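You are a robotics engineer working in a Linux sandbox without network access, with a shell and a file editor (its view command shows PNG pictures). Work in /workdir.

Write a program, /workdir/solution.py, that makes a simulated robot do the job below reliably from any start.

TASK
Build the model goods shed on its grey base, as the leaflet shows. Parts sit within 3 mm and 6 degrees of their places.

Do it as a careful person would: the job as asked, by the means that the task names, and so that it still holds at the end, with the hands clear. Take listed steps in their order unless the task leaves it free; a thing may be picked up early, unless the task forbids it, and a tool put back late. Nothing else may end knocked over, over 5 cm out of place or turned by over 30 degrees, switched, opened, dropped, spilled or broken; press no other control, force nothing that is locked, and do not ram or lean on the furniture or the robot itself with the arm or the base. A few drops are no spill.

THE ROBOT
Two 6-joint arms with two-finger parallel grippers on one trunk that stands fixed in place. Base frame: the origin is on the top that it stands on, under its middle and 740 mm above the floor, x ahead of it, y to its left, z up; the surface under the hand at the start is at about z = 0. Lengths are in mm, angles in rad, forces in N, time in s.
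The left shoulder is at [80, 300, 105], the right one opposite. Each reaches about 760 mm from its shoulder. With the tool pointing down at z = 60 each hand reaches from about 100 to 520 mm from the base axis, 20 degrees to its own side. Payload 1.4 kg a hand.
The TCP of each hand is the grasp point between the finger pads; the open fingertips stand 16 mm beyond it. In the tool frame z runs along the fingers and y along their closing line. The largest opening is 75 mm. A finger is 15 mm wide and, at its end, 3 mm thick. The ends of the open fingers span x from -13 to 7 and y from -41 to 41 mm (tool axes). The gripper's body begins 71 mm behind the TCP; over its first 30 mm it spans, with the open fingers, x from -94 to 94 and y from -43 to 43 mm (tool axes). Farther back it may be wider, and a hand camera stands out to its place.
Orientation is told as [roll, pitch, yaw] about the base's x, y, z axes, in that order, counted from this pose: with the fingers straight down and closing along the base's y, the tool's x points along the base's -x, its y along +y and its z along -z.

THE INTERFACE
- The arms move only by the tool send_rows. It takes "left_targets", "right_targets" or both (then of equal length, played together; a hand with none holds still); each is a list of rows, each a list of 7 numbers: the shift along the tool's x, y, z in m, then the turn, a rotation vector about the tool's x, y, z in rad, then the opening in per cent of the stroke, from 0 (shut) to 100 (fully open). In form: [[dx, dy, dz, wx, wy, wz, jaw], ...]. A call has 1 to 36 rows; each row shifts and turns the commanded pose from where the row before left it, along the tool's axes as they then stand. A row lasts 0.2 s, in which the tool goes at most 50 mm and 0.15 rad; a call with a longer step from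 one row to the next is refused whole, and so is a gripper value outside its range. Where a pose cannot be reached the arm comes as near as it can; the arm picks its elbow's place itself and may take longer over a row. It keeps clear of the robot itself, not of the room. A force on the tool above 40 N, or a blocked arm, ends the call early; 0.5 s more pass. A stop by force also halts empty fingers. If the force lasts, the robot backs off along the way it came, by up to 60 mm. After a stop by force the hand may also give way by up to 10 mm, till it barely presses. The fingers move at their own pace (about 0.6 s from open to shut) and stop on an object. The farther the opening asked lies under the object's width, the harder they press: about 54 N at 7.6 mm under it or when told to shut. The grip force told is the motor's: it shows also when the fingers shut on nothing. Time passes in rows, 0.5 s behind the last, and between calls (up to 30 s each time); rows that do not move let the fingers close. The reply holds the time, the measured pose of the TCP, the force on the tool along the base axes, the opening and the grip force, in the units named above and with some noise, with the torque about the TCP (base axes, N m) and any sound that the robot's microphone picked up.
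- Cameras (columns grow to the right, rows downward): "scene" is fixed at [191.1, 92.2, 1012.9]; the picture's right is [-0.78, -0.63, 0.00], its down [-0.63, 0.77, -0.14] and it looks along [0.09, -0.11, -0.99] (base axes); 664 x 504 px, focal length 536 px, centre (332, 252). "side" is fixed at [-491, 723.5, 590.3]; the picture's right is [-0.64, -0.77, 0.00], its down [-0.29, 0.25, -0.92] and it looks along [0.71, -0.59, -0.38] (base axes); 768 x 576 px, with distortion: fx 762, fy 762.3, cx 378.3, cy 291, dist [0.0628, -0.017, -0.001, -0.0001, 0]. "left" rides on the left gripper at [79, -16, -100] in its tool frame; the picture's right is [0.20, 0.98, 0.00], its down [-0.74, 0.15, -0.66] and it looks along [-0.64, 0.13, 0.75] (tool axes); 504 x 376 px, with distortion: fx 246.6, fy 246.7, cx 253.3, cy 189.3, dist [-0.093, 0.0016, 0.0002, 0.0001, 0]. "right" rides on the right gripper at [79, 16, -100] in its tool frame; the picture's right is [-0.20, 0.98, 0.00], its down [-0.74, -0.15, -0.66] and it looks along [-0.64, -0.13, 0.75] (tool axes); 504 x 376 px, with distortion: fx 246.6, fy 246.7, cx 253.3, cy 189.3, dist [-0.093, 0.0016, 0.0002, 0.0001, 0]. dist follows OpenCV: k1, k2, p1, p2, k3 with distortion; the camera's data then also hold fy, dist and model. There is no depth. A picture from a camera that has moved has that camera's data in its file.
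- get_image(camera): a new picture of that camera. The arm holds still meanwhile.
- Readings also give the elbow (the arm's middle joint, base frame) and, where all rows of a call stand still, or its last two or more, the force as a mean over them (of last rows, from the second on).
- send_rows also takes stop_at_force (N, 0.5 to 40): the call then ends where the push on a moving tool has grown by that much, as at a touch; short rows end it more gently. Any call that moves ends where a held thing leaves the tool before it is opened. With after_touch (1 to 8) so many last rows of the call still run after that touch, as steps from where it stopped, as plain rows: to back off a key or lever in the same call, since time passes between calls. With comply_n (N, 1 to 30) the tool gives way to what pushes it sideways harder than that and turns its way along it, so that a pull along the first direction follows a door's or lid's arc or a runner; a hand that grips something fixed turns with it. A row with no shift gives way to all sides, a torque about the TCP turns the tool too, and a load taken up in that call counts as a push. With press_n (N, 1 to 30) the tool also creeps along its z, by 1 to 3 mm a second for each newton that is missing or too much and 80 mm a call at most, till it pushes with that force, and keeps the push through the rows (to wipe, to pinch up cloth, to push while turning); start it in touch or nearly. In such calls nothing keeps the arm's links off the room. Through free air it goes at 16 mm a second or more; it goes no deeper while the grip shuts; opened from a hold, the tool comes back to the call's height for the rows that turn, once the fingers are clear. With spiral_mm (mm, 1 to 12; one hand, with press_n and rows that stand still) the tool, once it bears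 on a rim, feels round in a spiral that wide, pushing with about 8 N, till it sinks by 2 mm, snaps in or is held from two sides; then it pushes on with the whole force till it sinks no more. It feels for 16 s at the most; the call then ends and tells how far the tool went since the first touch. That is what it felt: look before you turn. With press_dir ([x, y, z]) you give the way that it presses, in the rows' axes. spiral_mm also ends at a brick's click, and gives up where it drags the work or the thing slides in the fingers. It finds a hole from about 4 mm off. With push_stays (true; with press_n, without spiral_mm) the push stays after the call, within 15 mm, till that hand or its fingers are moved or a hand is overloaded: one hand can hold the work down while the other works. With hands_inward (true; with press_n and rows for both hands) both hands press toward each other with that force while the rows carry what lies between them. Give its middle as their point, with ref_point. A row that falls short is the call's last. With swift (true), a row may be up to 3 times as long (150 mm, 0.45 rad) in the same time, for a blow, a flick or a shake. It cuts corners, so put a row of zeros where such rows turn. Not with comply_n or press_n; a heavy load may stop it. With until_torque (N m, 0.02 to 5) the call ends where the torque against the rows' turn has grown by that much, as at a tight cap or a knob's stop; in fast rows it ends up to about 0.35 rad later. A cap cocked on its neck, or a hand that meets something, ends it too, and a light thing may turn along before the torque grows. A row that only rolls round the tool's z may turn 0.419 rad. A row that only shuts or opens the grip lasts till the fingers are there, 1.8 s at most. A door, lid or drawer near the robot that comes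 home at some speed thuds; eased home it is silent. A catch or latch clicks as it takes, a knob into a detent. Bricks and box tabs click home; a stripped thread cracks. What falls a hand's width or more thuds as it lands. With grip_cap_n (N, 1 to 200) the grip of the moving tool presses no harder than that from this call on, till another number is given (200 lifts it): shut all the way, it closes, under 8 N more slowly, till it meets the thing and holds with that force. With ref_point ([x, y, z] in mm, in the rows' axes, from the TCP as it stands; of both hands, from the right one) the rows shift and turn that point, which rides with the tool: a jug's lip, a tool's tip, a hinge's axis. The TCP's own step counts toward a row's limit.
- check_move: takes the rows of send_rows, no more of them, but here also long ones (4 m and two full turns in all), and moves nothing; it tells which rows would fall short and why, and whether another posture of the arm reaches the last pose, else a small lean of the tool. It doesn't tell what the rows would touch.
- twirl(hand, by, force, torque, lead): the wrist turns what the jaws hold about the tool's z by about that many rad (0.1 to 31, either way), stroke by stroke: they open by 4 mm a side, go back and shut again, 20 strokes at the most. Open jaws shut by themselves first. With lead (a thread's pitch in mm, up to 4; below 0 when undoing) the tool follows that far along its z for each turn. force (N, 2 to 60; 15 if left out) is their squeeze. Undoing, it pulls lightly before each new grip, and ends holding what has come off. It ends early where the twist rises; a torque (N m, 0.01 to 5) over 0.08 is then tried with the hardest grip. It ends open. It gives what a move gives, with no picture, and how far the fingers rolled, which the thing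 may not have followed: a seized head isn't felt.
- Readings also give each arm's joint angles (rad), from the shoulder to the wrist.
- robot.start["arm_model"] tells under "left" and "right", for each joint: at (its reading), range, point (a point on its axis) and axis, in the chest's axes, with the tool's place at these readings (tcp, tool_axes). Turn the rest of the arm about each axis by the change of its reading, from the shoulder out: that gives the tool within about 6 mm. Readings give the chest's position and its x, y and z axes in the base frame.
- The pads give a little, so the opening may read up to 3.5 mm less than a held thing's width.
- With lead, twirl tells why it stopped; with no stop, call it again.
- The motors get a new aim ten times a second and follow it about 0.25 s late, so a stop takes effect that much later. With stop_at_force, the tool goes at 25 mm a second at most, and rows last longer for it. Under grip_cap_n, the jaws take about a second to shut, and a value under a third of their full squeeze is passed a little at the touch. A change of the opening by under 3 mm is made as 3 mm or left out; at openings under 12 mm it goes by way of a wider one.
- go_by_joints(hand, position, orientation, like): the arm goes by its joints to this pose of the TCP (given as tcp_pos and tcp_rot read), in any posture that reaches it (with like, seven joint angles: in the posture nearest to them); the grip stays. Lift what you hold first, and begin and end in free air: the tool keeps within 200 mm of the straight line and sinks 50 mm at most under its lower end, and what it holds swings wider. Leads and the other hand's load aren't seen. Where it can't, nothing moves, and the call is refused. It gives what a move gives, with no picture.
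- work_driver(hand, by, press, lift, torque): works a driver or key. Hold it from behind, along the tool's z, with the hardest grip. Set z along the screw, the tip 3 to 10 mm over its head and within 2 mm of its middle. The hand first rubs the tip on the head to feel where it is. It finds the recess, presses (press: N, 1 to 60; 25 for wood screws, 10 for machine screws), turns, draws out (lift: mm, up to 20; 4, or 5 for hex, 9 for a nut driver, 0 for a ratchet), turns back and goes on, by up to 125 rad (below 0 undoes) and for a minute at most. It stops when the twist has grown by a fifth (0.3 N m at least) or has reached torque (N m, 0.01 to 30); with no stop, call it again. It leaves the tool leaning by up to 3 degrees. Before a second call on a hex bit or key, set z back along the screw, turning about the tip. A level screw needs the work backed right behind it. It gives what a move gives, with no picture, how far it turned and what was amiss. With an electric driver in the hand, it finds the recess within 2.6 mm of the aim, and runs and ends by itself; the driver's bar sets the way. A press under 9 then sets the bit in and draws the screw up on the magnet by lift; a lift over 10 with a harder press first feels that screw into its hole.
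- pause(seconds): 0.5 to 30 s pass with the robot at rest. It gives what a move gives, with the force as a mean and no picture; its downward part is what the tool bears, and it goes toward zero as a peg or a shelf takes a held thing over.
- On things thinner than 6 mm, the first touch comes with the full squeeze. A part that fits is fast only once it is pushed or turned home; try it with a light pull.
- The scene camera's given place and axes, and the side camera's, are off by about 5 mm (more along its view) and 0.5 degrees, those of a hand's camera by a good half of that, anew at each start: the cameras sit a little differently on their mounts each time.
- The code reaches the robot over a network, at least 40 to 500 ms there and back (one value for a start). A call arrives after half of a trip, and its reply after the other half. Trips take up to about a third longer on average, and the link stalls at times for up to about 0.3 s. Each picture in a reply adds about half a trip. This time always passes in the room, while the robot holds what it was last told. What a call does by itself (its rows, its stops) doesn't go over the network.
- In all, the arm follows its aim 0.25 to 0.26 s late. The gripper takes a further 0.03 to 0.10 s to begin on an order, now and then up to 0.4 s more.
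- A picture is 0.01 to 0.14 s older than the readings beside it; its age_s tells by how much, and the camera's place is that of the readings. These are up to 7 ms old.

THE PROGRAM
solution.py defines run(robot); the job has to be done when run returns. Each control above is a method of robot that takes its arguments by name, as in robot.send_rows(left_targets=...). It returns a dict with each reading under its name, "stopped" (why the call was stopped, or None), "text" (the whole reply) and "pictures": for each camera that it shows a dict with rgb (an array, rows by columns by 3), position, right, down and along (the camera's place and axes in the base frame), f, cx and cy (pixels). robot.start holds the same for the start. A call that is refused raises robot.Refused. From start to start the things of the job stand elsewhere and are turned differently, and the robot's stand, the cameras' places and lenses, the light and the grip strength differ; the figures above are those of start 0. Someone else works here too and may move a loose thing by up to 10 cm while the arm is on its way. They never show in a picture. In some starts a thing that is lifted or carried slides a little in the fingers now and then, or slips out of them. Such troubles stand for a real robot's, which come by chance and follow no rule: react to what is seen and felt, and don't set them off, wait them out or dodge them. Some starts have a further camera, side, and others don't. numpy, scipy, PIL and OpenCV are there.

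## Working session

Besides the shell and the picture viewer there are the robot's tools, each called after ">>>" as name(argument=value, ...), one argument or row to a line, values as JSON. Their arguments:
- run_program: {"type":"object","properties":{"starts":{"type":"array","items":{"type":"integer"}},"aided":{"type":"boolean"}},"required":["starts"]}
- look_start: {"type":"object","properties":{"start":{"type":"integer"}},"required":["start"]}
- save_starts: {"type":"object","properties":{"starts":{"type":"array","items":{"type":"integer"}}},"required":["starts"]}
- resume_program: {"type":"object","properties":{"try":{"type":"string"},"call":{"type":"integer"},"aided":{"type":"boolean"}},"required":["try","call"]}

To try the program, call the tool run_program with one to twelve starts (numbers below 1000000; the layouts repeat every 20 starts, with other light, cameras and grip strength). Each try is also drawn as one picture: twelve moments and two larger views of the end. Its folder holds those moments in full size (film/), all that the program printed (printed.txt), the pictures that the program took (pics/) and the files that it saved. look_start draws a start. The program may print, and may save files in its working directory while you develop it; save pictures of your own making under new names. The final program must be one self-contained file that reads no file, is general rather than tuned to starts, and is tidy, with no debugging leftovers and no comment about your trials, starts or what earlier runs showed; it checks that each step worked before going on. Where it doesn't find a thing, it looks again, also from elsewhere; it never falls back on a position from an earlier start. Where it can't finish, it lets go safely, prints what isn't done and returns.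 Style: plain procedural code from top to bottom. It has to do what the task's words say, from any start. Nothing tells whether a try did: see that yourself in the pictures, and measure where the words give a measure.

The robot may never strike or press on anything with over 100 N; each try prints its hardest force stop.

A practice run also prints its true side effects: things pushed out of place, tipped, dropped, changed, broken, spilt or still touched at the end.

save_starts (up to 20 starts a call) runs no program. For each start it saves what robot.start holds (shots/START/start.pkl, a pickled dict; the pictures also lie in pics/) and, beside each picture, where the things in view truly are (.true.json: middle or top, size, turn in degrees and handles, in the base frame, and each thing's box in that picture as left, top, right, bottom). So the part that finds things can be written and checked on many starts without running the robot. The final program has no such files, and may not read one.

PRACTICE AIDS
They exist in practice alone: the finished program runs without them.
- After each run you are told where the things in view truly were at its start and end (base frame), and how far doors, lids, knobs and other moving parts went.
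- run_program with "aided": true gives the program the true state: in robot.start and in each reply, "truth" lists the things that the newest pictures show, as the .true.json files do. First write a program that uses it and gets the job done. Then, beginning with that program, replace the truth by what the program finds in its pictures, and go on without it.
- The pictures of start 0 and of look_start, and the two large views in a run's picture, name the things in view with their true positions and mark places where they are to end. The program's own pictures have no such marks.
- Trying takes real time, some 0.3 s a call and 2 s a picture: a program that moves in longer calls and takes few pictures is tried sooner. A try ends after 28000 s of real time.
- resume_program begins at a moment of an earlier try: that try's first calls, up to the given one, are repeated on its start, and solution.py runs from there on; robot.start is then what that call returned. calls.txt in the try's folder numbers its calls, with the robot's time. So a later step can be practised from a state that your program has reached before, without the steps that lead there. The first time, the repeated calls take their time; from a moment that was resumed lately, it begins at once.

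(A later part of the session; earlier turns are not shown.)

```bash
cd /workdir/dev; cp -r src src_049; cat src/k_run.py; cat main_dev.py; cat sm.sh; cat src/j_build.py
```

```text
def run(robot):
    if not survey(robot):
        print("Not done: the kit is not to be seen.")
        return
    try:
        for name in ("post rack", "wall rack", *LOOSE):
            locate(robot, name)
        build(robot)
    except robot.Refused as refusal:
        print("The robot refused a move:", refusal)
    for hand in HANDS:
        set_aside(robot, hand)
        park(robot, hand)
    print("Not done: " + ", ".join(undone()) if undone() else "The shed is built.")
import sys; sys.path.insert(0,'/workdir/dev')
from dv import *
import dv
RESUME=None
def run(robot):
  try:
    if RESUME: restore(RESUME[0]);build(robot);[park(robot,h) for h in HANDS];print(undone())
    else: dv.run(robot)
    picture(robot,'scene')
    for n in ('chimney','vent','barrel','pot'):
        if FRAMES[n]['sure']: say('END',n,six(offset(nearest_seat(n),where(n,STEPS[n][0]))))
  finally: dump()
#!/bin/bash
for d in /workdir/runs/$1*; do echo "== $d $(tail -1 $d/say.txt | cut -c1-8)"; grep -e TAPS $d/say.txt | sed 's/.*TAPS //; s/ \([0-9]*\)$/:\1/' | tr '\n' ',' ; echo; grep -e 'False' -e 'NOTE' $d/say.txt | cut -c1-130 | head -${2:-14}; tail -2 $d/printed.txt 2>/dev/null; done


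# ---------------------------------------------------------------- taking and setting parts

GRIP_FORCE = 50.0
CLOSING = spread(0.2, 3.0, 0.2, 3.0, 0.2, 3.0)
BUMPED = spread(0.5, 0.5, 0.02, 0.01, 0.01, 0.3)
DRAGGED = spread(1.2, 0.3, 0.1, 0.05, 0.05, 0.2)
PRESSED = spread(1.0, 1.0, 1.5, 0.4, 0.4, 0.2)
RELEASED = spread(0.7, 0.7, 1.0, 1.2, 1.2, 1.2)
# How far off a part may be along its x and y and still enter its seat, if it is not a wall.
PLAY = {"post": (0.5, 0.5), "beam": (9.0, 1.0), "roof": (9.0, 3.0), "chimney": (0.7, 0.7), "vent": (0.6, 0.5),
        "barrel": (0.6, 0.6), "pot": (0.9, 0.9)}
SLIDING = ("beam", "roof")  # nothing centres these along the shed
# Ways into a seat, as the height over the rim, the shift and the lean in degrees. A wall dips one
# corner into its groove and is pushed over to that side, so that the other corner clears its post.
STRAIGHT = [(height, 0, 0) for height in (5, 4, 1.5, -1, -4, -6.5, -9)]
CORNER_FIRST = [(5, -1.5, 6), (3, -1.5, 6), (1, -1.5, 6), (-2, -1.5, 6), (-4.5, -1.5, 6), (-4.5, -1.5, 6), (-4.5, 1, 6),
                (-4.5, 1, 6), (-7.5, 1, 5.5), (-10, 0.6, 3), (-12, 0, 0)]


def holds(hand):
    return ARMS[hand]["held"] is not None


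def is_seat(name, support):
    """Whether a part goes into this support, and does not just lie on it."""
    return support is not None and (name in RACKED or support == STEPS[name][0])


def rise(robot, hand, height):
    """Lifts the hand straight up by this much, or as far as the joints and the things above it allow."""
    path = line(hand, where(hand), at(z=height) @ where(hand), 9.0)
    free = clearance(hand, np.nan_to_num([ARMS[hand]["q"], *path]), [ARMS[hand]["opening"]], obstacles(hand))
    usable = (room_in_joints(hand, path) > -0.01) & (free[1:] > min(free[0], 2) - 2.5)
    if not usable.all(): say("  rise cut", round(height), int(np.cumprod(usable).sum()), len(usable), free.min().round(1))
    return follow(robot, hand, path[np.cumprod(usable).astype(bool)], free=False)


def relax(robot, hand):
    """Takes the push off the arm without moving it."""
    arm = ARMS[hand]
    arm["side"] = np.zeros(6)
    send_aims(robot, hand, [arm["read"] + arm["bias"]], 1)


def approach(robot, hand, name, grasp, height, within):
    """Brings the open hand to this height over its grasp, looking and correcting till it is about that near.
    Where that takes long, it lifts the fingertips off whatever they may drag on."""
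    for patience in (1.0, 1.2, 1.7, 2.3, 3.0):
        goal = at(z=height) @ where(name) @ grasp
        say("  approach", round(height), six(offset(where(hand), goal)), six(doubt(name, hand)))
        if length(goal[:3, 3] - where(hand)[:3, 3]) < within * patience:
            return True
        if patience > 1.5 and not height:
            go_straight(robot, hand, at(z=4) @ goal)
        moved = go_straight(robot, hand, goal)
        if not (look(robot, hand, name if height else None) and moved) or where(hand)[2, 3] > goal[2, 3] + 12:
            break
    return False


def take(robot, hand, name, grasp, lean, width):
    """Picks a part up. True if the hand holds it."""
    arm, grip, reach = ARMS[hand], hand + " grip", grasp @ lean
    lift = headroom(name, where(name), reach)
    arm.update(jaw=width + JAW_ROOM, width=width)
    if not (travel(robot, hand, joints_at(hand, at(z=lift) @ where(name) @ reach)) and look(robot, hand, name)
            and approach(robot, hand, name, reach, lift, 3.5)):
        return False
    fallen, lying = lean_of(where(name)) > np.array([6, 45]) * DEG
    tight = width + JAW_ROOM > STROKE
    near = (not tight or approach(robot, hand, name, reach, 10, 1.2)) and approach(robot, hand, name, reach, 0, 1.5)
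    if near:
        if lying:
            go_straight(robot, hand, at(z=-2.5) @ where(name) @ reach, free=False)
        relax(robot, hand)
        set_jaws(robot, hand, 0, grip_cap_n=GRIP_FORCE)
        send_aims(robot, hand, [], 4)
    say("  opening", arm["opening"], width)
    if not (near and width - 4 < arm["opening"] < width + 2):
        turned_otherwise = near and arm["opening"] > 3 and (name in LOOSE or not FRAMES[name]["parent"])
        set_jaws(robot, hand, width + JAW_ROOM)
        rise(robot, hand, lift)
        FRAMES[name].update(sure=False, absent=turned_otherwise)
        if turned_otherwise:
            say("NOTE refuted", name)
            REFUTED[name] = where(name)
        return False
    REFUTED.pop(name, None)
    if FRAMES[name]["parent"]:
        loosen(FRAMES[name]["parent"], BUMPED)
    put(grip, grasp, np.zeros((6, 6)), name)
    hang(grip, hand)
    put(name, inverse(grasp), np.zeros((6, 6)), grip)
    loosen(grip, CLOSING + fallen * spread(1.5, 0, 1.5, 0, 3, 0))
    settle(grip, np.eye(4), (30, 0.15, 30, 0.3, 30, 0.4), hand)
    say("  grip", six(offset(np.eye(4), FRAMES[grip]["T"])), six(doubt(grip, hand)))
    arm["held"] = name
    rise(robot, hand, max(30, 100 - where(name)[2, 3]))
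    return holds(hand)


def insert(robot, hand, name, support, seat, entry):
    """Brings the held part down into its seat; where it meets the rim, lifts it and aims where
    the seat is likeliest to be after all. True if it has gone in."""
    form, enters = FRAMES[name]["form"], is_seat(name, support)
    slides = enters and name in SLIDING

    def corner(side):
        return at(side * form["high"][0])

    def poses(path, side, aside=(0, 0)):
        """The part's poses along a path of its lower corner on this side."""
        heights, shifts, leans = np.array(path, float).T
        part = corner(side) @ at(side * shifts + aside[0], aside[1], yaw=0 * shifts) @ turn("y", side * leans * DEG) @ corner(-side)
        return at(z=np.maximum(entry + heights, -4), yaw=0 * heights) @ pose_of((support, seat)) @ part

    def joints(*way):
        return joints_at(hand, poses(*way) @ where(hand, name))

    def height():
        return (apply(where(name), form["outline"]) - apply(pose_of((support, seat)), form["outline"]))[:, 2].max()

    def watch():
        seen = holds(hand) and look(robot, hand, support, may_hide=True, room=max(height(), 0))
        say("  seen", seen, six(offset(seat, where(name, support))), round(height(), 1), doubt(name, support)[:3], "grip", six(offset(np.eye(4), FRAMES[hand + " grip"]["T"])))
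        return seen

    def lower(path):
        """Returns how high the part has stopped, by the readings or the picture, whichever says higher; None if unseen."""
        follow(robot, hand, path, free=False)
        say("  lowered, by readings", six(offset(seat, where(name, support))), round(height(), 1), aim, side, "missed", missed)
        felt = height()
        loosen(hand, PRESSED)
        for thing in lineage(support):
            loosen(thing, DRAGGED if thing in SLIDING else BUMPED)
        seen = watch()
        loosen(hand, PRESSED)
        return max(felt, height()) if seen else None

    near = 1 if where(hand + " camera", name)[0, 3] > 0 else -1
    sides = (near, -near, 0) if enters and name in RACK_SLOTS else (0,)
    side = max(sides, key=lambda side: min(room_in_joints(hand, joints(CORNER_FIRST, side)).min(), 0.02))
    path = CORNER_FIRST if side else STRAIGHT
    asides = np.array(list(itertools.product((0, -12, 12), repeat=2)))
    hovers = np.array([joints([(gap, *path[0][1:]) for gap in (30, 20, 10)], side, aside) for aside in asides])
    free = clearance(hand, np.nan_to_num(hovers), [ARMS[hand]["width"]], obstacles(hand), load_of(hand))
    worth = 1000 * np.minimum(room_in_joints(hand, hovers), 0.02) + np.minimum(free, 18) - 0.3 * length(asides)[:, None]
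    if not (travel(robot, hand, hovers.reshape(-1, 6)[worth.argmax()]) and watch()):
        return False
    entered, play = max(entry / 2, entry - 4.5), PLAY.get(kind_of(name), (1.3, 2.0) if side else (0.6, 2.0))
    aims = np.array(list(itertools.product(np.linspace(-2.5, 2.5, 21), repeat=2)))
    hits = np.exp(-np.square((aims[:, None] - aims) / np.hypot(play, 0.5)).sum(2))
    chances, drift = (1 + np.square(aims / 0.9).sum(1)) ** -2, np.zeros(2)
    for attempt in range(10):
        aim = aims[(hits @ chances).argmax()] - drift
        follow(robot, hand, np.linspace(ARMS[hand]["q"], joints(path, side, aim)[0], 5)[1:])
        if not watch() or attempt and height() > entry + 15:
            say("NOTE unseen or blocked", name, attempt + 1)
            return False
        follow(robot, hand, joints(path, side, aim)[1:3], free=False)
        missed = 0.7 * offset(poses(path, side, aim)[2] @ corner(side), where(name) @ corner(side))[:2]
        stop = lower(joints(path, side, aim)[3:]) if holds(hand) else None
        for _ in range(2):
            if stop is not None and 3 < stop < entered:
                heights = np.linspace(height() - entry, -4 - entry, int(abs(height()) / 6) + 2)[1:]
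                stop = lower(joints([(z, 0, 0) for z in heights], 0, aim))
        if stop is None:
            say("NOTE unseen", name, attempt + 1)
            return False
        if slides:
            missed[0] = offset(seat, where(name, support))[0] - aim[0]
        low_enough = np.clip(3.5 + 0.3 * attempt, entry / 4, entry / 2) if enters else 12
        if stop < low_enough and not (slides and abs(aim[0] + missed[0]) > 0.9 + 0.2 * attempt):
            say("TAPS", name, attempt + 1)
            return True
        drift = np.clip(drift + 0.5 * (missed - drift), -2.5, 2.5)
        chances *= 1 - 0.8 * (stop > entered) * np.exp(-np.square((aims - aim - missed) / play).sum(1))
        loosen(hand + " grip", 2 * CREEP)
        rise(robot, hand, entry + 12 - height())
    return False


def let_go(robot, hand, support):
    """Opens the fingers, lets the part sink onto this support, lifts the hand off it and looks at it.
    A finger that lies under the part is drawn out first."""
    relax(robot, hand)
    arm, name = ARMS[hand], ARMS[hand]["held"]
    if not name:
        return
    hang(name, support)
    if is_seat(name, support):
        fall = max(where(name, support)[2, 3] - STEPS[name][1][2, 3] - 2, 0) * (support == STEPS[name][0])
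        FRAMES[name]["T"] = at(z=-0.9 * fall) @ FRAMES[name]["T"]
        loosen(name, RELEASED + spread(0.04 * fall, 0.04 * fall, 0.3 * fall, 0, 0, 0))
    else:
        loosen(name, 0.5 * TUMBLED)
        touch_down(name, FRAMES[support]["form"]["high"][2] if support else 0)
    arm["held"] = None
    set_jaws(robot, hand, arm["width"] + JAW_ROOM)
    if abs(where(hand)[2, 1]) > 0.5:
        go_straight(robot, hand, where(hand) @ at(z=-40), free=False)
    rise(robot, hand, headroom(name, where(name), where(hand, name)))
    look(robot, hand, name)


def deliver(robot, hand, place):
    """Sets the held part into this place and lets it go; where that fails, lifts it clear again."""
    name = ARMS[hand]["held"]
    if insert(robot, hand, name, *place):
        let_go(robot, hand, place[0])
    elif holds(hand):
        SETBACKS[hand].append(pose_of(place) @ where(hand, name))
        rise(robot, hand, max(place[2] + 10 + pose_of(place)[2, 3] - where(name)[2, 3], 5))


def set_aside(robot, hand):
    """Puts down what the hand holds, in a spare place or else on whatever is below it."""
    for _ in range(4):
        place = holds(hand) and spare_place(hand, ARMS[hand]["held"])
        if place:
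            say("NOTE aside", ARMS[hand]["held"])
            deliver(robot, hand, place)
    if holds(hand):
        path = line(hand, where(hand), at(z=-300) @ where(hand), 3.0)
        free = clearance(hand, path, [ARMS[hand]["width"]], obstacles(hand), load_of(hand)) > 0
        follow(robot, hand, path[np.cumprod(free).astype(bool)], free=False)
        let_go(robot, hand, None)


def drag(robot, name, hand, tool, shift):
    """Presses the shut fingertips lightly on a part and draws it along the table."""
    touch, ARMS[hand]["jaw"] = inverse(where(name)) @ tool, 0
    if travel(robot, hand, joints_at(hand, at(z=30) @ tool)) and look(robot, hand, name) and approach(robot, hand, name, touch, 30, 3.5):
        pressed = at(z=-8) @ where(name) @ touch
        go_straight(robot, hand, pressed, free=False)
        say("  pressed", six(offset(where(hand), pressed)))
        go_straight(robot, hand, at(*shift) @ pressed, 5.0, free=False)
        say("  dragged", six(offset(where(hand), at(*shift) @ pressed)))
        rise(robot, hand, 40)
        put(name, at(*shift) @ where(name), TUMBLED)


def move_part(robot, name, goal):
    """Makes one move of a part toward its goal. One that does not go in is put down for a new grasp."""
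    FIXTURES["unknown"] = beside_the_mat(where(name, "mat")[1, 3])
    freeing = plan_drag(name)
    if freeing:
        return drag(robot, name, *freeing)
    move = plan_move(name, goal)
    if not move:
        FRAMES[name]["sure"] = False
        return
    hand, grasp, lean, width, place = move
    tool = where(name) @ grasp @ lean
    if take(robot, hand, name, grasp, lean, width):
        deliver(robot, hand, place)
        set_aside(robot, hand)
    else:
        SETBACKS[hand].append(tool)


# ---------------------------------------------------------------- the job

# The leaflet's steps: each part with what it sits on, its seat there, and how far above the seat it enters.
STEPS = {
    **{f"post {number}": ("base", at(x, y, 5), 13) for number, (x, y) in enumerate(SOCKETS, 1)},
    "partition": ("base", at(-10, 0, DECK, np.pi / 2), 61.5),
    "gable 1": ("base", at(-78, 0, DECK, np.pi / 2), 61.5),
    "gable 2": ("base", at(58, 0, DECK, np.pi / 2), 61.5),
    "plain": ("base", at(-44, 40, DECK), 61.5),
    "window 1": ("base", at(24, 40, DECK), 61.5),
    "door": ("base", at(-44, -40, DECK), 61.5),
    "window 2": ("base", at(24, -40, DECK), 61.5),
    "beam": ("base", at(-10, 0, 98), 12),
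    "roof": ("base", at(-10, 0, 75), 12),
    "chimney": ("roof", at(50, 0, 43.2), 9),
    "vent": ("roof", at(-47, 0, 43.2), 9),
    "barrel": ("base", at(85, -36, 12.2), 5.8),
    "pot": ("chimney", at(0, 0, 36), 5.7),
}


def nearest_seat(name):
    support, seat, _ = STEPS[name]
    return min(seat @ symmetries(name), key=lambda T: length(offset(T, where(name, support))[3:]))


def seated(name, slack=2.1):
    """Whether the part has been seen in its seat; one that can slide there may be off along the shed by this slack."""
    miss = offset(nearest_seat(name), where(name, STEPS[name][0]))
    return (FRAMES[name]["sure"] and name in things() and abs(miss[0]) < (slack if name in SLIDING else 3.2) and abs(miss[1]) < 3.2
            and -5 < miss[2] < 3.2 and length(miss[3:5]) < 5.5 * DEG and (abs(miss[5]) < 5.5 * DEG or len(symmetries(name)) > 4))


def build_step(robot, name):
    """Sets one part, in several moves if need be. True if it has been seen in its seat."""
    support, slack = STEPS[name][0], 2.1
    for moves in range(24):
        if not all(FRAMES[thing]["sure"] or locate(robot, thing) for thing in (support, name)):
            break
        if name not in RACKED and FRAMES[name]["parent"] == support:
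            gauge(robot, name, support)
        say("  seated?", name, FRAMES[name]["sure"], six(offset(nearest_seat(name), where(name, support))), six(doubt(name, support)))
        if seated(name, slack):
            hang(name, support)
            along, about = 5 if name in SLIDING else 0.5, 1.5 if len(symmetries(name)) < 5 else 30
            settle(name, nearest_seat(name), (along, 0.5, 0.4, 0.4, 0.4, about), support)
            return True
        if FRAMES[name]["sure"]:
            move_part(robot, name, STEPS[name])
            slack = min(1.3 + 0.2 * moves, 2.1)
    return False


def undone():
    """The parts that do not show in their seats, in the leaflet's order, apart from those that the roof covers."""
    names = list(STEPS)
    return [name for name in names[names.index("roof") if FRAMES["roof"]["parent"] else 0:] if not seated(name)]


def build(robot):
    """Takes up the first step that is undone till none is, and then checks that the roof has not slid meanwhile."""
    for _ in range(3 * len(STEPS)):
        name = (undone() + ["roof"])[0]
        checkpoint(robot, name)
        if not build_step(robot, name) or name == "roof" and not undone():
            return
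```

```bash
cd /workdir/dev; cat src/h_gone.py src/h_look.py
```

```text
# ---------------------------------------------------------------- finding a thing that has been moved or has fallen

CUBE_TURNS = pose(Rotation.create_group("O").as_matrix())
GRID = 2.0
FIRST_VIEWS = {}


def clue(view, name):
    """Adds to a picture how much better than the map each paint of a missing thing explains each spot of it, both
    sharply and broadly. What the fixed camera has shown from the start counts for less."""
    stride = 1 if view["camera"] == "scene camera" else 2
    soft, first_soft = [cv2.GaussianBlur(each["rgb"], (0, 0), 0.75 * stride) for each in (view, FIRST_VIEWS["scene"])]
    (tones, miss, height), gain = compare({**view, "rgb": soft}, [other for other in things() if name not in lineage(other)], stride)
    miss, (sharp, broad) = cv2.erode(miss, np.ones((3, 3))), np.zeros((2, len(PAINTS), *miss.shape), np.float32)
    change = mismatch(tones, tone(first_soft)) if stride == 1 else np.ones_like(miss)
    for paint in np.unique(skin_of(name)[:, 6]).astype(int):
        better = miss - mismatch(tones, exposed(np.linspace(*PAINT_COLOURS[paint], 3)[:, None, None], gain)).min(0)
        better = np.minimum(better, better * (0.3 + 2 * change))
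        sharp[paint, 1:-1, 1:-1] = np.maximum(better, -0.5)[1:-1, 1:-1]
        broad[paint, 1:-1, 1:-1] = cv2.GaussianBlur(np.maximum(better, -0.15), (0, 0), 1.5)[1:-1, 1:-1]
    return {**view, "pose": where(view["camera"]), "stride": stride, "sharp": sharp, "broad": broad, "height": height,
            "changed": cv2.dilate(np.clip(4 * change - 0.4, 0, 1), np.ones((15, 15)))}


def skin_of(name):
    """Points on a thing and all that is on it, in its own axes, with their normals and paints."""
    skins = [(where(other, name), frame["form"]["skin"]) for other, frame in FRAMES.items() if frame["form"] and name in lineage(other)]
    return np.concatenate([np.c_[apply(T, skin[:, :3]), skin[:, 3:6] @ T[:3, :3].T, skin[:, 6]] for T, skin in skins])


def squares_of(view, points):
    """The rows and columns at which a clue shows these points."""
    pixels = (project(view, apply(inverse(view["pose"]), points)) + 0.5) / view["stride"]
    return tuple(np.moveaxis(np.clip(pixels[..., ::-1], 0, np.array(view["height"].shape) - 1).astype(int), -1, 0))


def support_for(view, points, paints, manner):
    """How strongly a clue speaks for these paints at these points; 0 where they are hidden."""
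    rows, columns = squares_of(view, points)
    return view[manner][paints, rows, columns] * (view["height"][rows, columns] < points[..., 2] + 3)


def relief(name, area):
    """The points of a grid over this area, at the height of what stands there besides this thing."""
    grid = np.stack(np.meshgrid(*[np.arange(low, high, GRID) for low, high in area.T], indexing="ij"), -1)
    directions = np.c_[grid.reshape(-1, 2) / 1e5, np.full(grid.size // 2, -1.0)]
    depth = cast(at(z=1e5), directions, [other for other in scenery() if not {name, "leaflet"} & set(lineage(other))])[0]
    return np.dstack([grid, cv2.erode((1e5 - depth).reshape(grid.shape[:2]), np.ones((3, 3)))])


def likelihood(points, above, last, searched):
    """From 0 to 1: a thing is likeliest to be near where it was last, clear of the robot,
    where the view from above has changed, and not where it was sought in vain."""
    chance = (gaps(points[..., None, :], 0, FIXTURES["trunk"] + FIXTURES["columns"]) > 20) / (1 + (length(points[..., :2] - last[:2]) / 250) ** 2)
    chance *= 0.25 + 0.75 * above["changed"][squares_of(above, points)]
    for place in searched:
        chance *= 1 - 0.3 * np.exp(-(length(points[..., :2] - place[:2]) / 30) ** 2)
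    return chance


def resting_poses(clues, name, area, last, searched):
    """The few poses, with scores and the best first, in which a thing lies in this area so that it explains the clues."""
    ground, skin = relief(name, area), RANDOM.permutation(skin_of(name))[:300]
    middle, size = skin[:, :3].mean(0), length(np.ptp(skin[:, :3], axis=0))
    freedom = np.array([0, 0, 0, 1, 1, 0]) * (name in STEPS) + (1, 1, 1, 0, 0, 1)
    turns = CUBE_TURNS[(CUBE_TURNS[:, 2, 2] > 0.5) | (name in STEPS)]
    variants = np.concatenate([turns, turn("y", np.arange(20, 360, 20) * DEG)]) if name in RACK_SLOTS else turns

    def lay(poses, count, manner):
        """Lets poses of the thing's middle down onto the ground, or a little into what stands there, and scores them by so many points."""
        points = apply(poses, skin[:count, :3] - middle)
        cells = np.clip((points[..., :2] - area[0]) / GRID + 0.5, 0, np.array(ground.shape[:2]) - 1).astype(int)
        lift = (ground[cells[..., 0], cells[..., 1], 2] - points[..., 2]).max(-1)
        lift = np.clip(0, np.maximum(lift - 0.2 * size, -points[..., 2].min(-1)), lift + 1)
        points[..., 2] += lift[..., None]
        poses[..., 2, 3] += lift
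        normals, total = skin[:count, 3:6] @ np.swapaxes(poses[..., :3, :3], -1, -2), 0
        for view in clues:
            facing = np.maximum((normals * unit(view["pose"][:3, 3] - points)).sum(-1), 0)
            total += 4 * (facing * support_for(view, points, skin[:count, 6].astype(int), manner)).mean(-1)
        return total * likelihood(poses[..., :3, 3], clues[0], last, searched)

    def shaken(poses, width):
        steps = RANDOM.normal(0, width, (len(poses), 6)) * RANDOM.random((len(poses), 1)) * (RANDOM.random((len(poses), 6)) < 0.6) * freedom
        return pose(Rotation.from_rotvec(steps[:, 3:] / 2).as_matrix() @ poses[:, :3, :3], poses[:, :3, 3] + steps[:, :3] * size / 8)

    def climb(poses, widths, count, manner):
        for width in widths:
            tries = shaken(np.repeat(poses, 24, axis=0), width).reshape(-1, 24, 4, 4)
            tries[:, 0] = poses
            scores = lay(tries, count, manner)
            poses = tries[np.arange(len(tries)), scores.argmax(1)]
        order = np.argsort(-scores.max(1))
        return poses[order], scores.max(1)[order]

    spots = ground.reshape(-1, 3) + np.outer((0.05, 0.17, 0.3, 0.42), (0, 0, size))[:, None]
    heat = sum(support_for(view, spots, np.unique(skin[:, 6]).astype(int)[:, None, None], "broad").max(0) for view in clues)
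    heat = np.array([cv2.GaussianBlur(level.reshape(ground.shape[:2]), (0, 0), size / 12 / GRID).ravel() for level in np.maximum(heat, 1e-3)])
    heat = (heat * likelihood(spots, clues[0], last, searched)).ravel() ** 4
    spots = RANDOM.choice(spots.reshape(-1, 3), 10000, p=heat / heat.sum())
    poses = shaken(at(*spots.T, RANDOM.uniform(-np.pi, np.pi, len(spots))) @ RANDOM.choice(turns, len(spots)), 1.2)
    poses, _ = climb(poses[np.argsort(-lay(poses, 80, "broad"))[:60]], (1, 1, 1, 0.7, 0.7, 0.7, 0.5, 0.5), 120, "broad")
    poses, _ = climb(np.concatenate([poses[:12], poses[0] @ variants]), np.repeat((0.7, 0.5, 0.35), 4), 200, "sharp")
    poses, scores = climb(np.concatenate([poses[:10], poses[0] @ variants]), np.repeat((0.5, 0.35, 0.2, 0.1), 4), 300, "sharp")
    found = []
    for score, T in zip(scores, poses @ at(*-middle)):
        if all(differ(name, T, other) for _, other in found):
            found.append((score, T))
    return found[:4]


def touch_down(name, level=0.0):
    """Takes in that a loose thing that is mapped near this level rests on it, and on a face unless something props it."""
    T, corners = where(name), FRAMES[name]["form"]["outline"]
    middle, tilt = apply(T, skin_of(name)[:, :3]).mean(0), np.zeros(3)
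    spokes = apply(T, corners) - middle
    for width in (0.1, 0.1, 0.1, 0.06, 0.03, 0.01, 0.003):
        tries = tilt + RANDOM.uniform(-width, width, (60, 3)) * (2, 2, 0)
        tilt = tries[(Rotation.from_rotvec(tries).as_matrix()[:, 2] @ spokes.T).min(1).argmax()]
    flat, height = spokes @ rotation(tilt).T, middle[2] + spokes[:, 2].min() - level
    others = hulls_of(set(scenery()) - {"mat", *family(name)})
    if height < 15 and gaps(flat + (*middle[:2], level - flat[:, 2].min()), 0, others) > -2:
        learn(T[:2, :3] @ rates(name)[3:], tilt[:2], np.eye(2) * (0.5 * DEG) ** 2)
    elif height > 4:
        return
    T = where(name)
    lowest = corners[apply(T, corners)[:, 2].argmin()]
    learn(np.r_[T[2, :3], np.cross(lowest, T[2, :3])][None] @ rates(name), level + 0.4 - apply(T, [lowest])[:, 2], 0.2)


# ---------------------------------------------------------------- looking

# How far each loose thing must be turned each way to show all its looks, in degrees.
YAW_SPANS = {"base": 180, "roof": 180, "beam": 90, "chimney": 45, "barrel": 0, "vent": 90, "pot": 0, "mat": 5, "leaflet": 10}
TWINS = {"base": 180, "roof": 180, "vent": 90}  # turned by this, they look much the same from afar
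ROUGHLY, TUMBLED, UNSETTLED = spread(6, 6, 0.3, 0.05, 0.05, 4), spread(2.5, 2.5, 2.5, 5, 5, 5), spread(2, 1, 2, 1.5, 1.5, 1)
CREEP, SLID = spread(0.15, 0.02, 0.3, 0.05, 0.2, 0.05), spread(0.5, 0, 0.5, 0, 3.5, 0)
# How a part may have moved in the fingers: down by so many mm, and tipped toward its heavier end by so many degrees.
SLIDES = [(down, 0) for down in (0, -4, 3, 7, 11, 15)] + list(itertools.product((2, 9), (8, 16, 25, 35)))
REFUTED = {}  # poses of loose parts that did not go with the width that the fingers found


def picture(robot, camera):
    return make_view(camera + " camera", robot.get_image(camera=camera)["pictures"][camera])


def share_of(shown, names):
    """The share of the edges of these things that a fit has found; 0 if hardly any are in view."""
    counts, shares = np.array([shown.get(name, (0, 0)) for name in names], float).reshape(-1, 2).T
    return counts @ shares / counts.sum() if counts.sum() >= 14 else 0.0


def confirm(view, names):
    """Fits these things to the picture and keeps the fit if their edges show. Things that
    spoil it are left out and count as unsure from then on. Returns the things that show."""
    before = remember()
    shown = fit(view, names) if names else {}
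    missed = [name for name, (count, share) in shown.items() if count >= 40 and share < 0.2]
    rest = [name for name in names if name not in missed]
    if missed and share_of(shown, rest) > 0.4:
        recall(before)
        shown = fit(view, rest)
    if share_of(shown, rest) <= 0.4:
        recall(before)
        return []
    for name in missed:
        FRAMES[name]["sure"] = False
    return [name for name in rest if share_of(shown, [name]) > 0.4]


def spot(view, name, cov, enough):
    """Seeks a thing, with all that is on it, round its mapped pose and that of its twin. True if enough of its edges show."""
    before, results = remember(), []
    for _ in range(3 if name in TWINS else 1):
        if results:
            FRAMES[name]["T"] = max(results, key=first)[1][1][name]["T"] @ turn("z", TWINS[name] * DEG)
        loosen(name, cov)
        fit(view, family(name))
        results.append((share_of(fit(view, family(name)), family(name)), remember()))
        recall(before)
    share, best = max(results, key=first)
    say("  share", name, round(share, 2))
    if share > enough:
        recall(best)
        for other in family(name):
            FRAMES[other]["sure"] = True
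    return share > enough


def check_grip(view, hand, room):
    """Fits the held part where it has been in the fingers or, if that is clearly better and
    shows in the picture, where it may have slid to, with this much room below it."""
    held, grip, before = ARMS[hand]["held"], hand + " grip", remember()
    down, results = np.r_[-where(grip)[2, :3] * (1, 0, 1), 0, 0, 0], [(0.3, before)]

    def outline(seen_from):
        return apply(where(held, seen_from), FRAMES[held]["form"]["outline"])

    unmoved, lever = project(view, outline(view["camera"])), np.cross(outline(grip).mean(0) - (0, 0, 8), down[:3])[1]
    for slid, tipped in SLIDES:
        if slid > room + 2 or tipped and (abs(lever) < 10 or max(map(first, results[:7])) > 0.5):
            continue
        FRAMES[grip]["T"] = FRAMES[grip]["T"] @ nudge(slid * down) @ at(z=8) @ turn("y", np.sign(lever) * tipped * DEG) @ at(z=-8)
        loosen(grip, SLID + 6 * np.outer(down, down) if slid else CREEP)
        fit(view, [held])
        if not slid:
            results.append((agreement(view, held), remember()))
        else:
            shows = length(project(view, outline(view["camera"])) - unmoved).mean() > 2.2
            results.append((shows * agreement(view, held) - max(0.05, 0.22 * (1 - results[1][0])), remember()))
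        recall(before)
    recall(max(results, key=first)[1])
    say("  NOTE slid" if max(results, key=first)[0] > max(results[1][0], 0.3) else "  grip shares", np.array([r[0] for r in results[1:]]), six(offset(before[1][grip]["T"], FRAMES[grip]["T"])))


def find_ends(views, name):
    """Slides a long part along itself to where its ends show clearly better, if there is such a place."""
    T = FRAMES[name]["T"]

    def worth(shift):
        FRAMES[name]["T"] = T @ at(shift)
        near, match = abs(shift) < 2, np.mean([agreement(view, name) for view in views])
        return max(match, 0.3) if near else match - 0.1

    shift = max(np.arange(-36, 37, 1.5), key=worth)
    FRAMES[name]["T"] = T @ at(shift * (abs(shift) > 2))
    if abs(shift) > 2:
        say("NOTE ends", shift)
        loosen(name, spread(1.5, 0, 0, 0, 0, 0))


def look(robot, hand, name=None, may_hide=False, room=20.0):
    """Takes a picture and corrects the map by it. True unless it fails to show this thing where it is mapped."""
    view, held = picture(robot, hand), ARMS[hand]["held"]
    if held:
        check_grip(view, hand, room)
    shown = confirm(view, [other for other in scenery() if FRAMES[other]["sure"]])
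    if not name:
        return True
    seen = FRAMES[name]["sure"] and set(shown) & set(family(name))
    if not seen and not (may_hide and len(expected_edges(view, family(name))["index"]) < 40):
        FRAMES[name]["sure"] = False
        cov, enough = ((0.05 * ROUGHLY, 0.45) if FRAMES[name]["parent"] or held else
                       (0.2 * TUMBLED, 0.45) if lean_of(where(name)) > 4 * DEG else (ROUGHLY, 0.65))
        if not spot(view, name, cov, enough):
            return False
    if lean_of(where(name)) > 4 * DEG and not FRAMES[name]["parent"]:
        touch_down(name)
    if name == "beam":
        find_ends([view], name)
    return True


def viewpoint(points, names, earlier):
    """A hand and joint angles from which its camera has these points, and many edges of these things,
    in view, from another side than in these earlier camera poses."""
    middle, size = points.mean(0), length(np.ptp(points, axis=0))
    count, best = 600, []
    for hand in HANDS:
        tilt, aside = RANDOM.normal(-5, 15, count) * DEG, RANDOM.normal(0, 8, count) * DEG
        farther = 1 + 0.8 * RANDOM.random(count) ** 2
        T = turn("z", RANDOM.uniform(-np.pi, np.pi, count)) @ turn("x", aside) @ turn("y", tilt) @ DOWN
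        sight = unit(RANDOM.normal((0, -0.33, 1), (0.12, 0.06, 0), (count, 3))) * ((150 + 0.35 * size) * farther)[:, None]
        T[:, :3, 3] = middle - apply(T @ FRAMES[hand + " camera"]["T"], sight[:, None])[:, 0]
        q = joints_at(hand, T)
        usable = np.flatnonzero(room_in_joints(hand, q) > 0.05)
        if not len(usable):
            continue
        margin = 15 + 2 * min(doubt(hand)[2], 12)
        usable = usable[clearance(hand, q[usable], [STROKE], obstacles(hand), load_of(hand)) > margin]
        cost = 3 * farther + np.abs(tilt) + np.abs(aside) + 0.15 * length(np.nan_to_num(q) - ARMS[hand]["q"])
        for C in earlier:
            sides = unit((T @ FRAMES[hand + " camera"]["T"])[:, :3, 3] - middle)
            cost += 3 * np.exp(-np.square(length(sides - unit(C[:3, 3] - middle)) / 0.7))
        for k in usable[np.argsort(cost[usable])[:12]]:
            put("lookout", T[k] @ FRAMES[hand + " camera"]["T"], np.zeros((6, 6)))
            edges = np.bincount(expected_edges({**FIRST_VIEWS[hand], "camera": "lookout"}, names)["index"], minlength=len(names))
            best.append((cost[k] - 3 * np.log(edges + 5).mean(), hand, q[k]))
    return min(best, key=first)[1:] if best else None


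def face(robot, name, earlier, margin=0.0, besides=()):
    """Brings a hand's camera before a thing, with this margin round it and these other things in view. Returns the hand, or None."""
    points = apply(where(name), FRAMES[name]["form"]["outline"])
    chosen = viewpoint(np.concatenate([points - (margin, margin, 0), points + (margin, margin, 0)]), [*family(name), *besides], earlier)
    if chosen:
        ARMS[chosen[0]]["jaw"] = STROKE
    return chosen[0] if chosen and travel(robot, *chosen) else None


def inspect(robot, name):
    """Looks at a thing from near by, and if need be from elsewhere. True if it is where it is mapped."""
    earlier = []
    for _ in range(2):
        hand = face(robot, name, earlier)
        if hand and look(robot, hand, name):
            return True
        earlier += [where(hand + " camera")] if hand else []
    return False


def gauge(robot, name, support):
    """Measures anew, from two sides or more, how a part sits on its support."""
    loosen(name, UNSETTLED)
    earlier = []
    for count in range(5):
        hand = face(robot, name, earlier, 10, [support])
        if hand and look(robot, hand, name, may_hide=True):
            earlier.append(where(hand + " camera"))
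        say("  gauged", name, hand, hand and where(hand + " camera", "base")[:3, 3].round(), six(offset(nearest_seat(name), where(name, support))), doubt(name, support)[:3])
        if len(earlier) > 1 and (doubt(name, support)[:3] < 0.25 + 0.12 * count).all():
            break


def seek(view, name, area, shunned=(1e4, 1e4)):
    """Maps an upright thing where the fixed camera's picture shows it best, away from the shunned spot. True if it shows."""
    put(name, at(*area.mean(0)), ROUGHLY, None, FORMS[kind_of(name)])
    found = [T for score, T in candidates(view, name, YAW_SPANS[name] * DEG, area) if score > 0 and length(T[:2, 3] - shunned) > 15]
    if found:
        FRAMES[name]["T"] = found[0]
        confirm(view, [name])
        loosen(name, ROUGHLY)
    FRAMES[name]["absent"] = not found
    return bool(found)


def round_the_mat():
    return np.clip(where("mat")[:2, 3] + [(-500, -400), (300, 400)], *WORK_AREA)


def fixed_view(robot, heading):
    for hand in HANDS:
        park(robot, hand, heading)
    return picture(robot, "scene")


def overview(robot, ahead=None):
    """The fixed camera's picture with the arms parked. What they hide is filled in from a picture with the arms ahead."""
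    ahead, view = ahead or fixed_view(robot, 0.0), fixed_view(robot, 2.3)
    hidden = np.zeros(view["rgb"].shape[:2], np.uint8)
    for hand, arm in ARMS.items():
        centres, radii = arm_balls(hand, arm["q"], hand_balls(hand, [STROKE]))
        seen = apply(inverse(where(view["camera"])), centres)
        for pixel, radius in zip(project(view, seen), (radii + 15) * view["focal"][0] / seen[:, 2]):
            cv2.circle(hidden, pixel.astype(int).tolist(), int(radius), 1, -1)
    return {**view, "rgb": np.where(hidden[..., None], ahead["rgb"], view["rgb"])}


def look_alikes(name):
    """The ways to turn a part so that it fills about the same box, one of each that looks different; no turn comes first."""
    low, high, found = FRAMES[name]["form"]["low"], FRAMES[name]["form"]["high"], [np.eye(4)]
    for T in CUBE_TURNS if name in STEPS else ():
        if np.abs(np.abs(T[:3, :3]) @ (high - low) - (high - low)).max() < 5.2 and all(differ(name, T, other) for other in found):
            found.append(T)
    return at(*(low + high) / 2) @ np.array(found) @ at(*-(low + high) / 2)


def judge(views, name, poses, lead):
    """Fits a thing to these pictures from each of these poses, and then from the best fit turned over in each way. Keeps
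    the best of those if it shows well in two of the pictures and has this lead over the others. Upright counts as likelier."""
    before = remember()

    def trial(T, cov, enough):
        put(name, T, cov if name in STEPS else ROUGHLY)
        touch_down(name)
        for view in views[::-1]:
            fit(view, family(name))
        if name == "beam":
            find_ends(views, name)
        shares, T = [share_of(fit(view, family(name)), family(name)) for view in views], where(name)
        say("  judged", T[:3, 3], T[:3, 2], np.array(shares), np.array([agreement(view, name) for view in views]), np.array([resemblance(view, name) for view in views]), where(name)[:3, 3], where(name)[:3, 2])
        worth = np.mean([agreement(view, name) + 3 * resemblance(view, name) for view in views]) + 0.6 * T[2, 2]
        if name in REFUTED and not differ(name, T, REFUTED[name]):
            worth -= 0.8
        result = worth if sorted(shares)[-2] > enough else -9, T, remember()
        recall(before)
        return result

    best = max((trial(T, TUMBLED, 0.55) for T in poses), key=first)
    if best[0] == -9:
        return False
    results = [trial(T, 0.2 * TUMBLED, 0.3) for T in best[1] @ look_alikes(name)]
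    best, *others = sorted([max(best, results[0], key=first), *results[1:]], key=first, reverse=True)
    if others and best[0] < others[0][0] + lead:
        return False
    recall(best[2])
    loosen(name, 0.1 * TUMBLED * (name in STEPS))
    touch_down(name)
    FRAMES[name]["sure"] = True
    return True


def locate(robot, name):
    """Makes sure where a thing is. If it is not where it is mapped, looks again and again, from
    other sides, at the place where the pictures so far make it likeliest to be."""
    absent = FRAMES[name]["absent"]
    if not absent and inspect(robot, name):
        return True
    last, area, views, searched = where(name), round_the_mat(), [], []
    for other in family(name):
        FRAMES[other]["sure"] &= name not in STEPS
    view = overview(robot)
    if name in LOOSE and not absent and lean_of(last) < 6 * DEG and seek(view, name, area, last[:2, 3]) and inspect(robot, name):
        return True
    put(name, last, TUMBLED)
    FRAMES[name]["absent"] = True
    clues = [clue(view, name)]
    for count in range(12):
        found = resting_poses(clues, name, area, last[:3, 3], searched)
        say("  found", name, [(round(float(score), 2), T[:3, 3].round(), T[:3, 2]) for score, T in found])
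        FRAMES[name].update(T=found[0][1], absent=False)
        likely = [T for score, T in found if score > 0.6 * found[0][0]] + [*last @ look_alikes(name)][:1 if absent else None]
        if len(views) > 1 and judge(views[-3:], name, likely, 0.5 - 0.08 * len(views)):
            return True
        if views:
            searched.append(apply(where(name), skin_of(name)[:, :3]).mean(0))
        if found[0][0] < (0.1 if views else 0.25):
            FRAMES[name]["T"] = at(*np.clip(last[:2, 3] + RANDOM.normal(0, 25 * count, 2), *area))
        hand = face(robot, name, [view["pose"] for view in clues[1:]], 0 if views and found[0][0] > 0.5 else 50)
        FRAMES[name]["absent"] = True
        if hand:
            view = picture(robot, hand)
            confirm(view, [other for other in scenery() if FRAMES[other]["sure"]])
            clues.append(clue(view, name))
            views.append({**view, "camera": f"lookout {len(views) % 3}"})
            put(views[-1]["camera"], np.eye(4), np.zeros((6, 6)), view["camera"])
            hang(views[-1]["camera"], None)
    FRAMES[name].update(T=last, absent=absent)
    return False


def enter_kit():
    """The mat with the two racks on it, and the parts that stand in those."""
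    put("mat", np.eye(4), ROUGHLY, None, FORMS["mat"])
    for rack, place in (("post rack", at(-98, -225)), ("wall rack", at(-53, 225))):
        put(rack, place, spread(2, 2, 0.3, 0.05, 0.05, 0.7), "mat", FORMS[rack])
    for name, (rack, place) in RACKED.items():
        put(name, place, spread(0.4, 0.4, 0.1, 0.3, 0.2, 0.6), rack, FORMS[kind_of(name)])


def beside_the_mat(aside=0.0):
    """Hulls for other people's work on either side of the mat: low things, tall things and leaflets.
    They leave room for a part that lies so far to the left of the mat's middle."""
    parts = [(360, block(340, 800, (0, 35), "lead")), (405, block(340, 800, (0, 110), "lead")),
             (450, plate([(155, 0), (310, 270), (410, 0)], 800, "lead"))]
    return [moved_hull(part["planes"], where("mat") @ at(y=side * (max(gap, side * aside + 30) + 400))) for gap, part in parts for side in (-1, 1)]


def survey(robot):
    """Maps the work area from the fixed camera; returns whether the kit is there."""
    pictures = robot.start["pictures"]
    enter_arms(robot.start)
    enter_fixtures()
    put("scene camera", camera_pose(pictures["scene"]), np.zeros((6, 6)))
    FIXTURES["unknown"] = [box((150, 900), (-900, 900), (0, 100), "lead")["planes"]]
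    for hand in HANDS:
        FIRST_VIEWS[hand] = make_view(hand + " camera", pictures[hand])
        confirm(FIRST_VIEWS[hand], [f"{hand} finger {side}" for side in FINGERS])
        set_aim(robot, hand)
    enter_kit()
    FRAMES["mat"]["absent"] = True
    for ahead in (make_view("scene camera", pictures["scene"]), None, None):
        view = FIRST_VIEWS["scene"] = overview(robot, ahead)
        if seek(view, "mat", WORK_AREA + [(200, 300), (-200, -300)]):
            break
    else:
        return False
    seek(view, "leaflet", where("mat")[:2, 3] + [(60, -150), (220, 150)])
    FIXTURES["unknown"] = beside_the_mat()
    for name in LOOSE:
        seek(view, name, round_the_mat())
    return True
```

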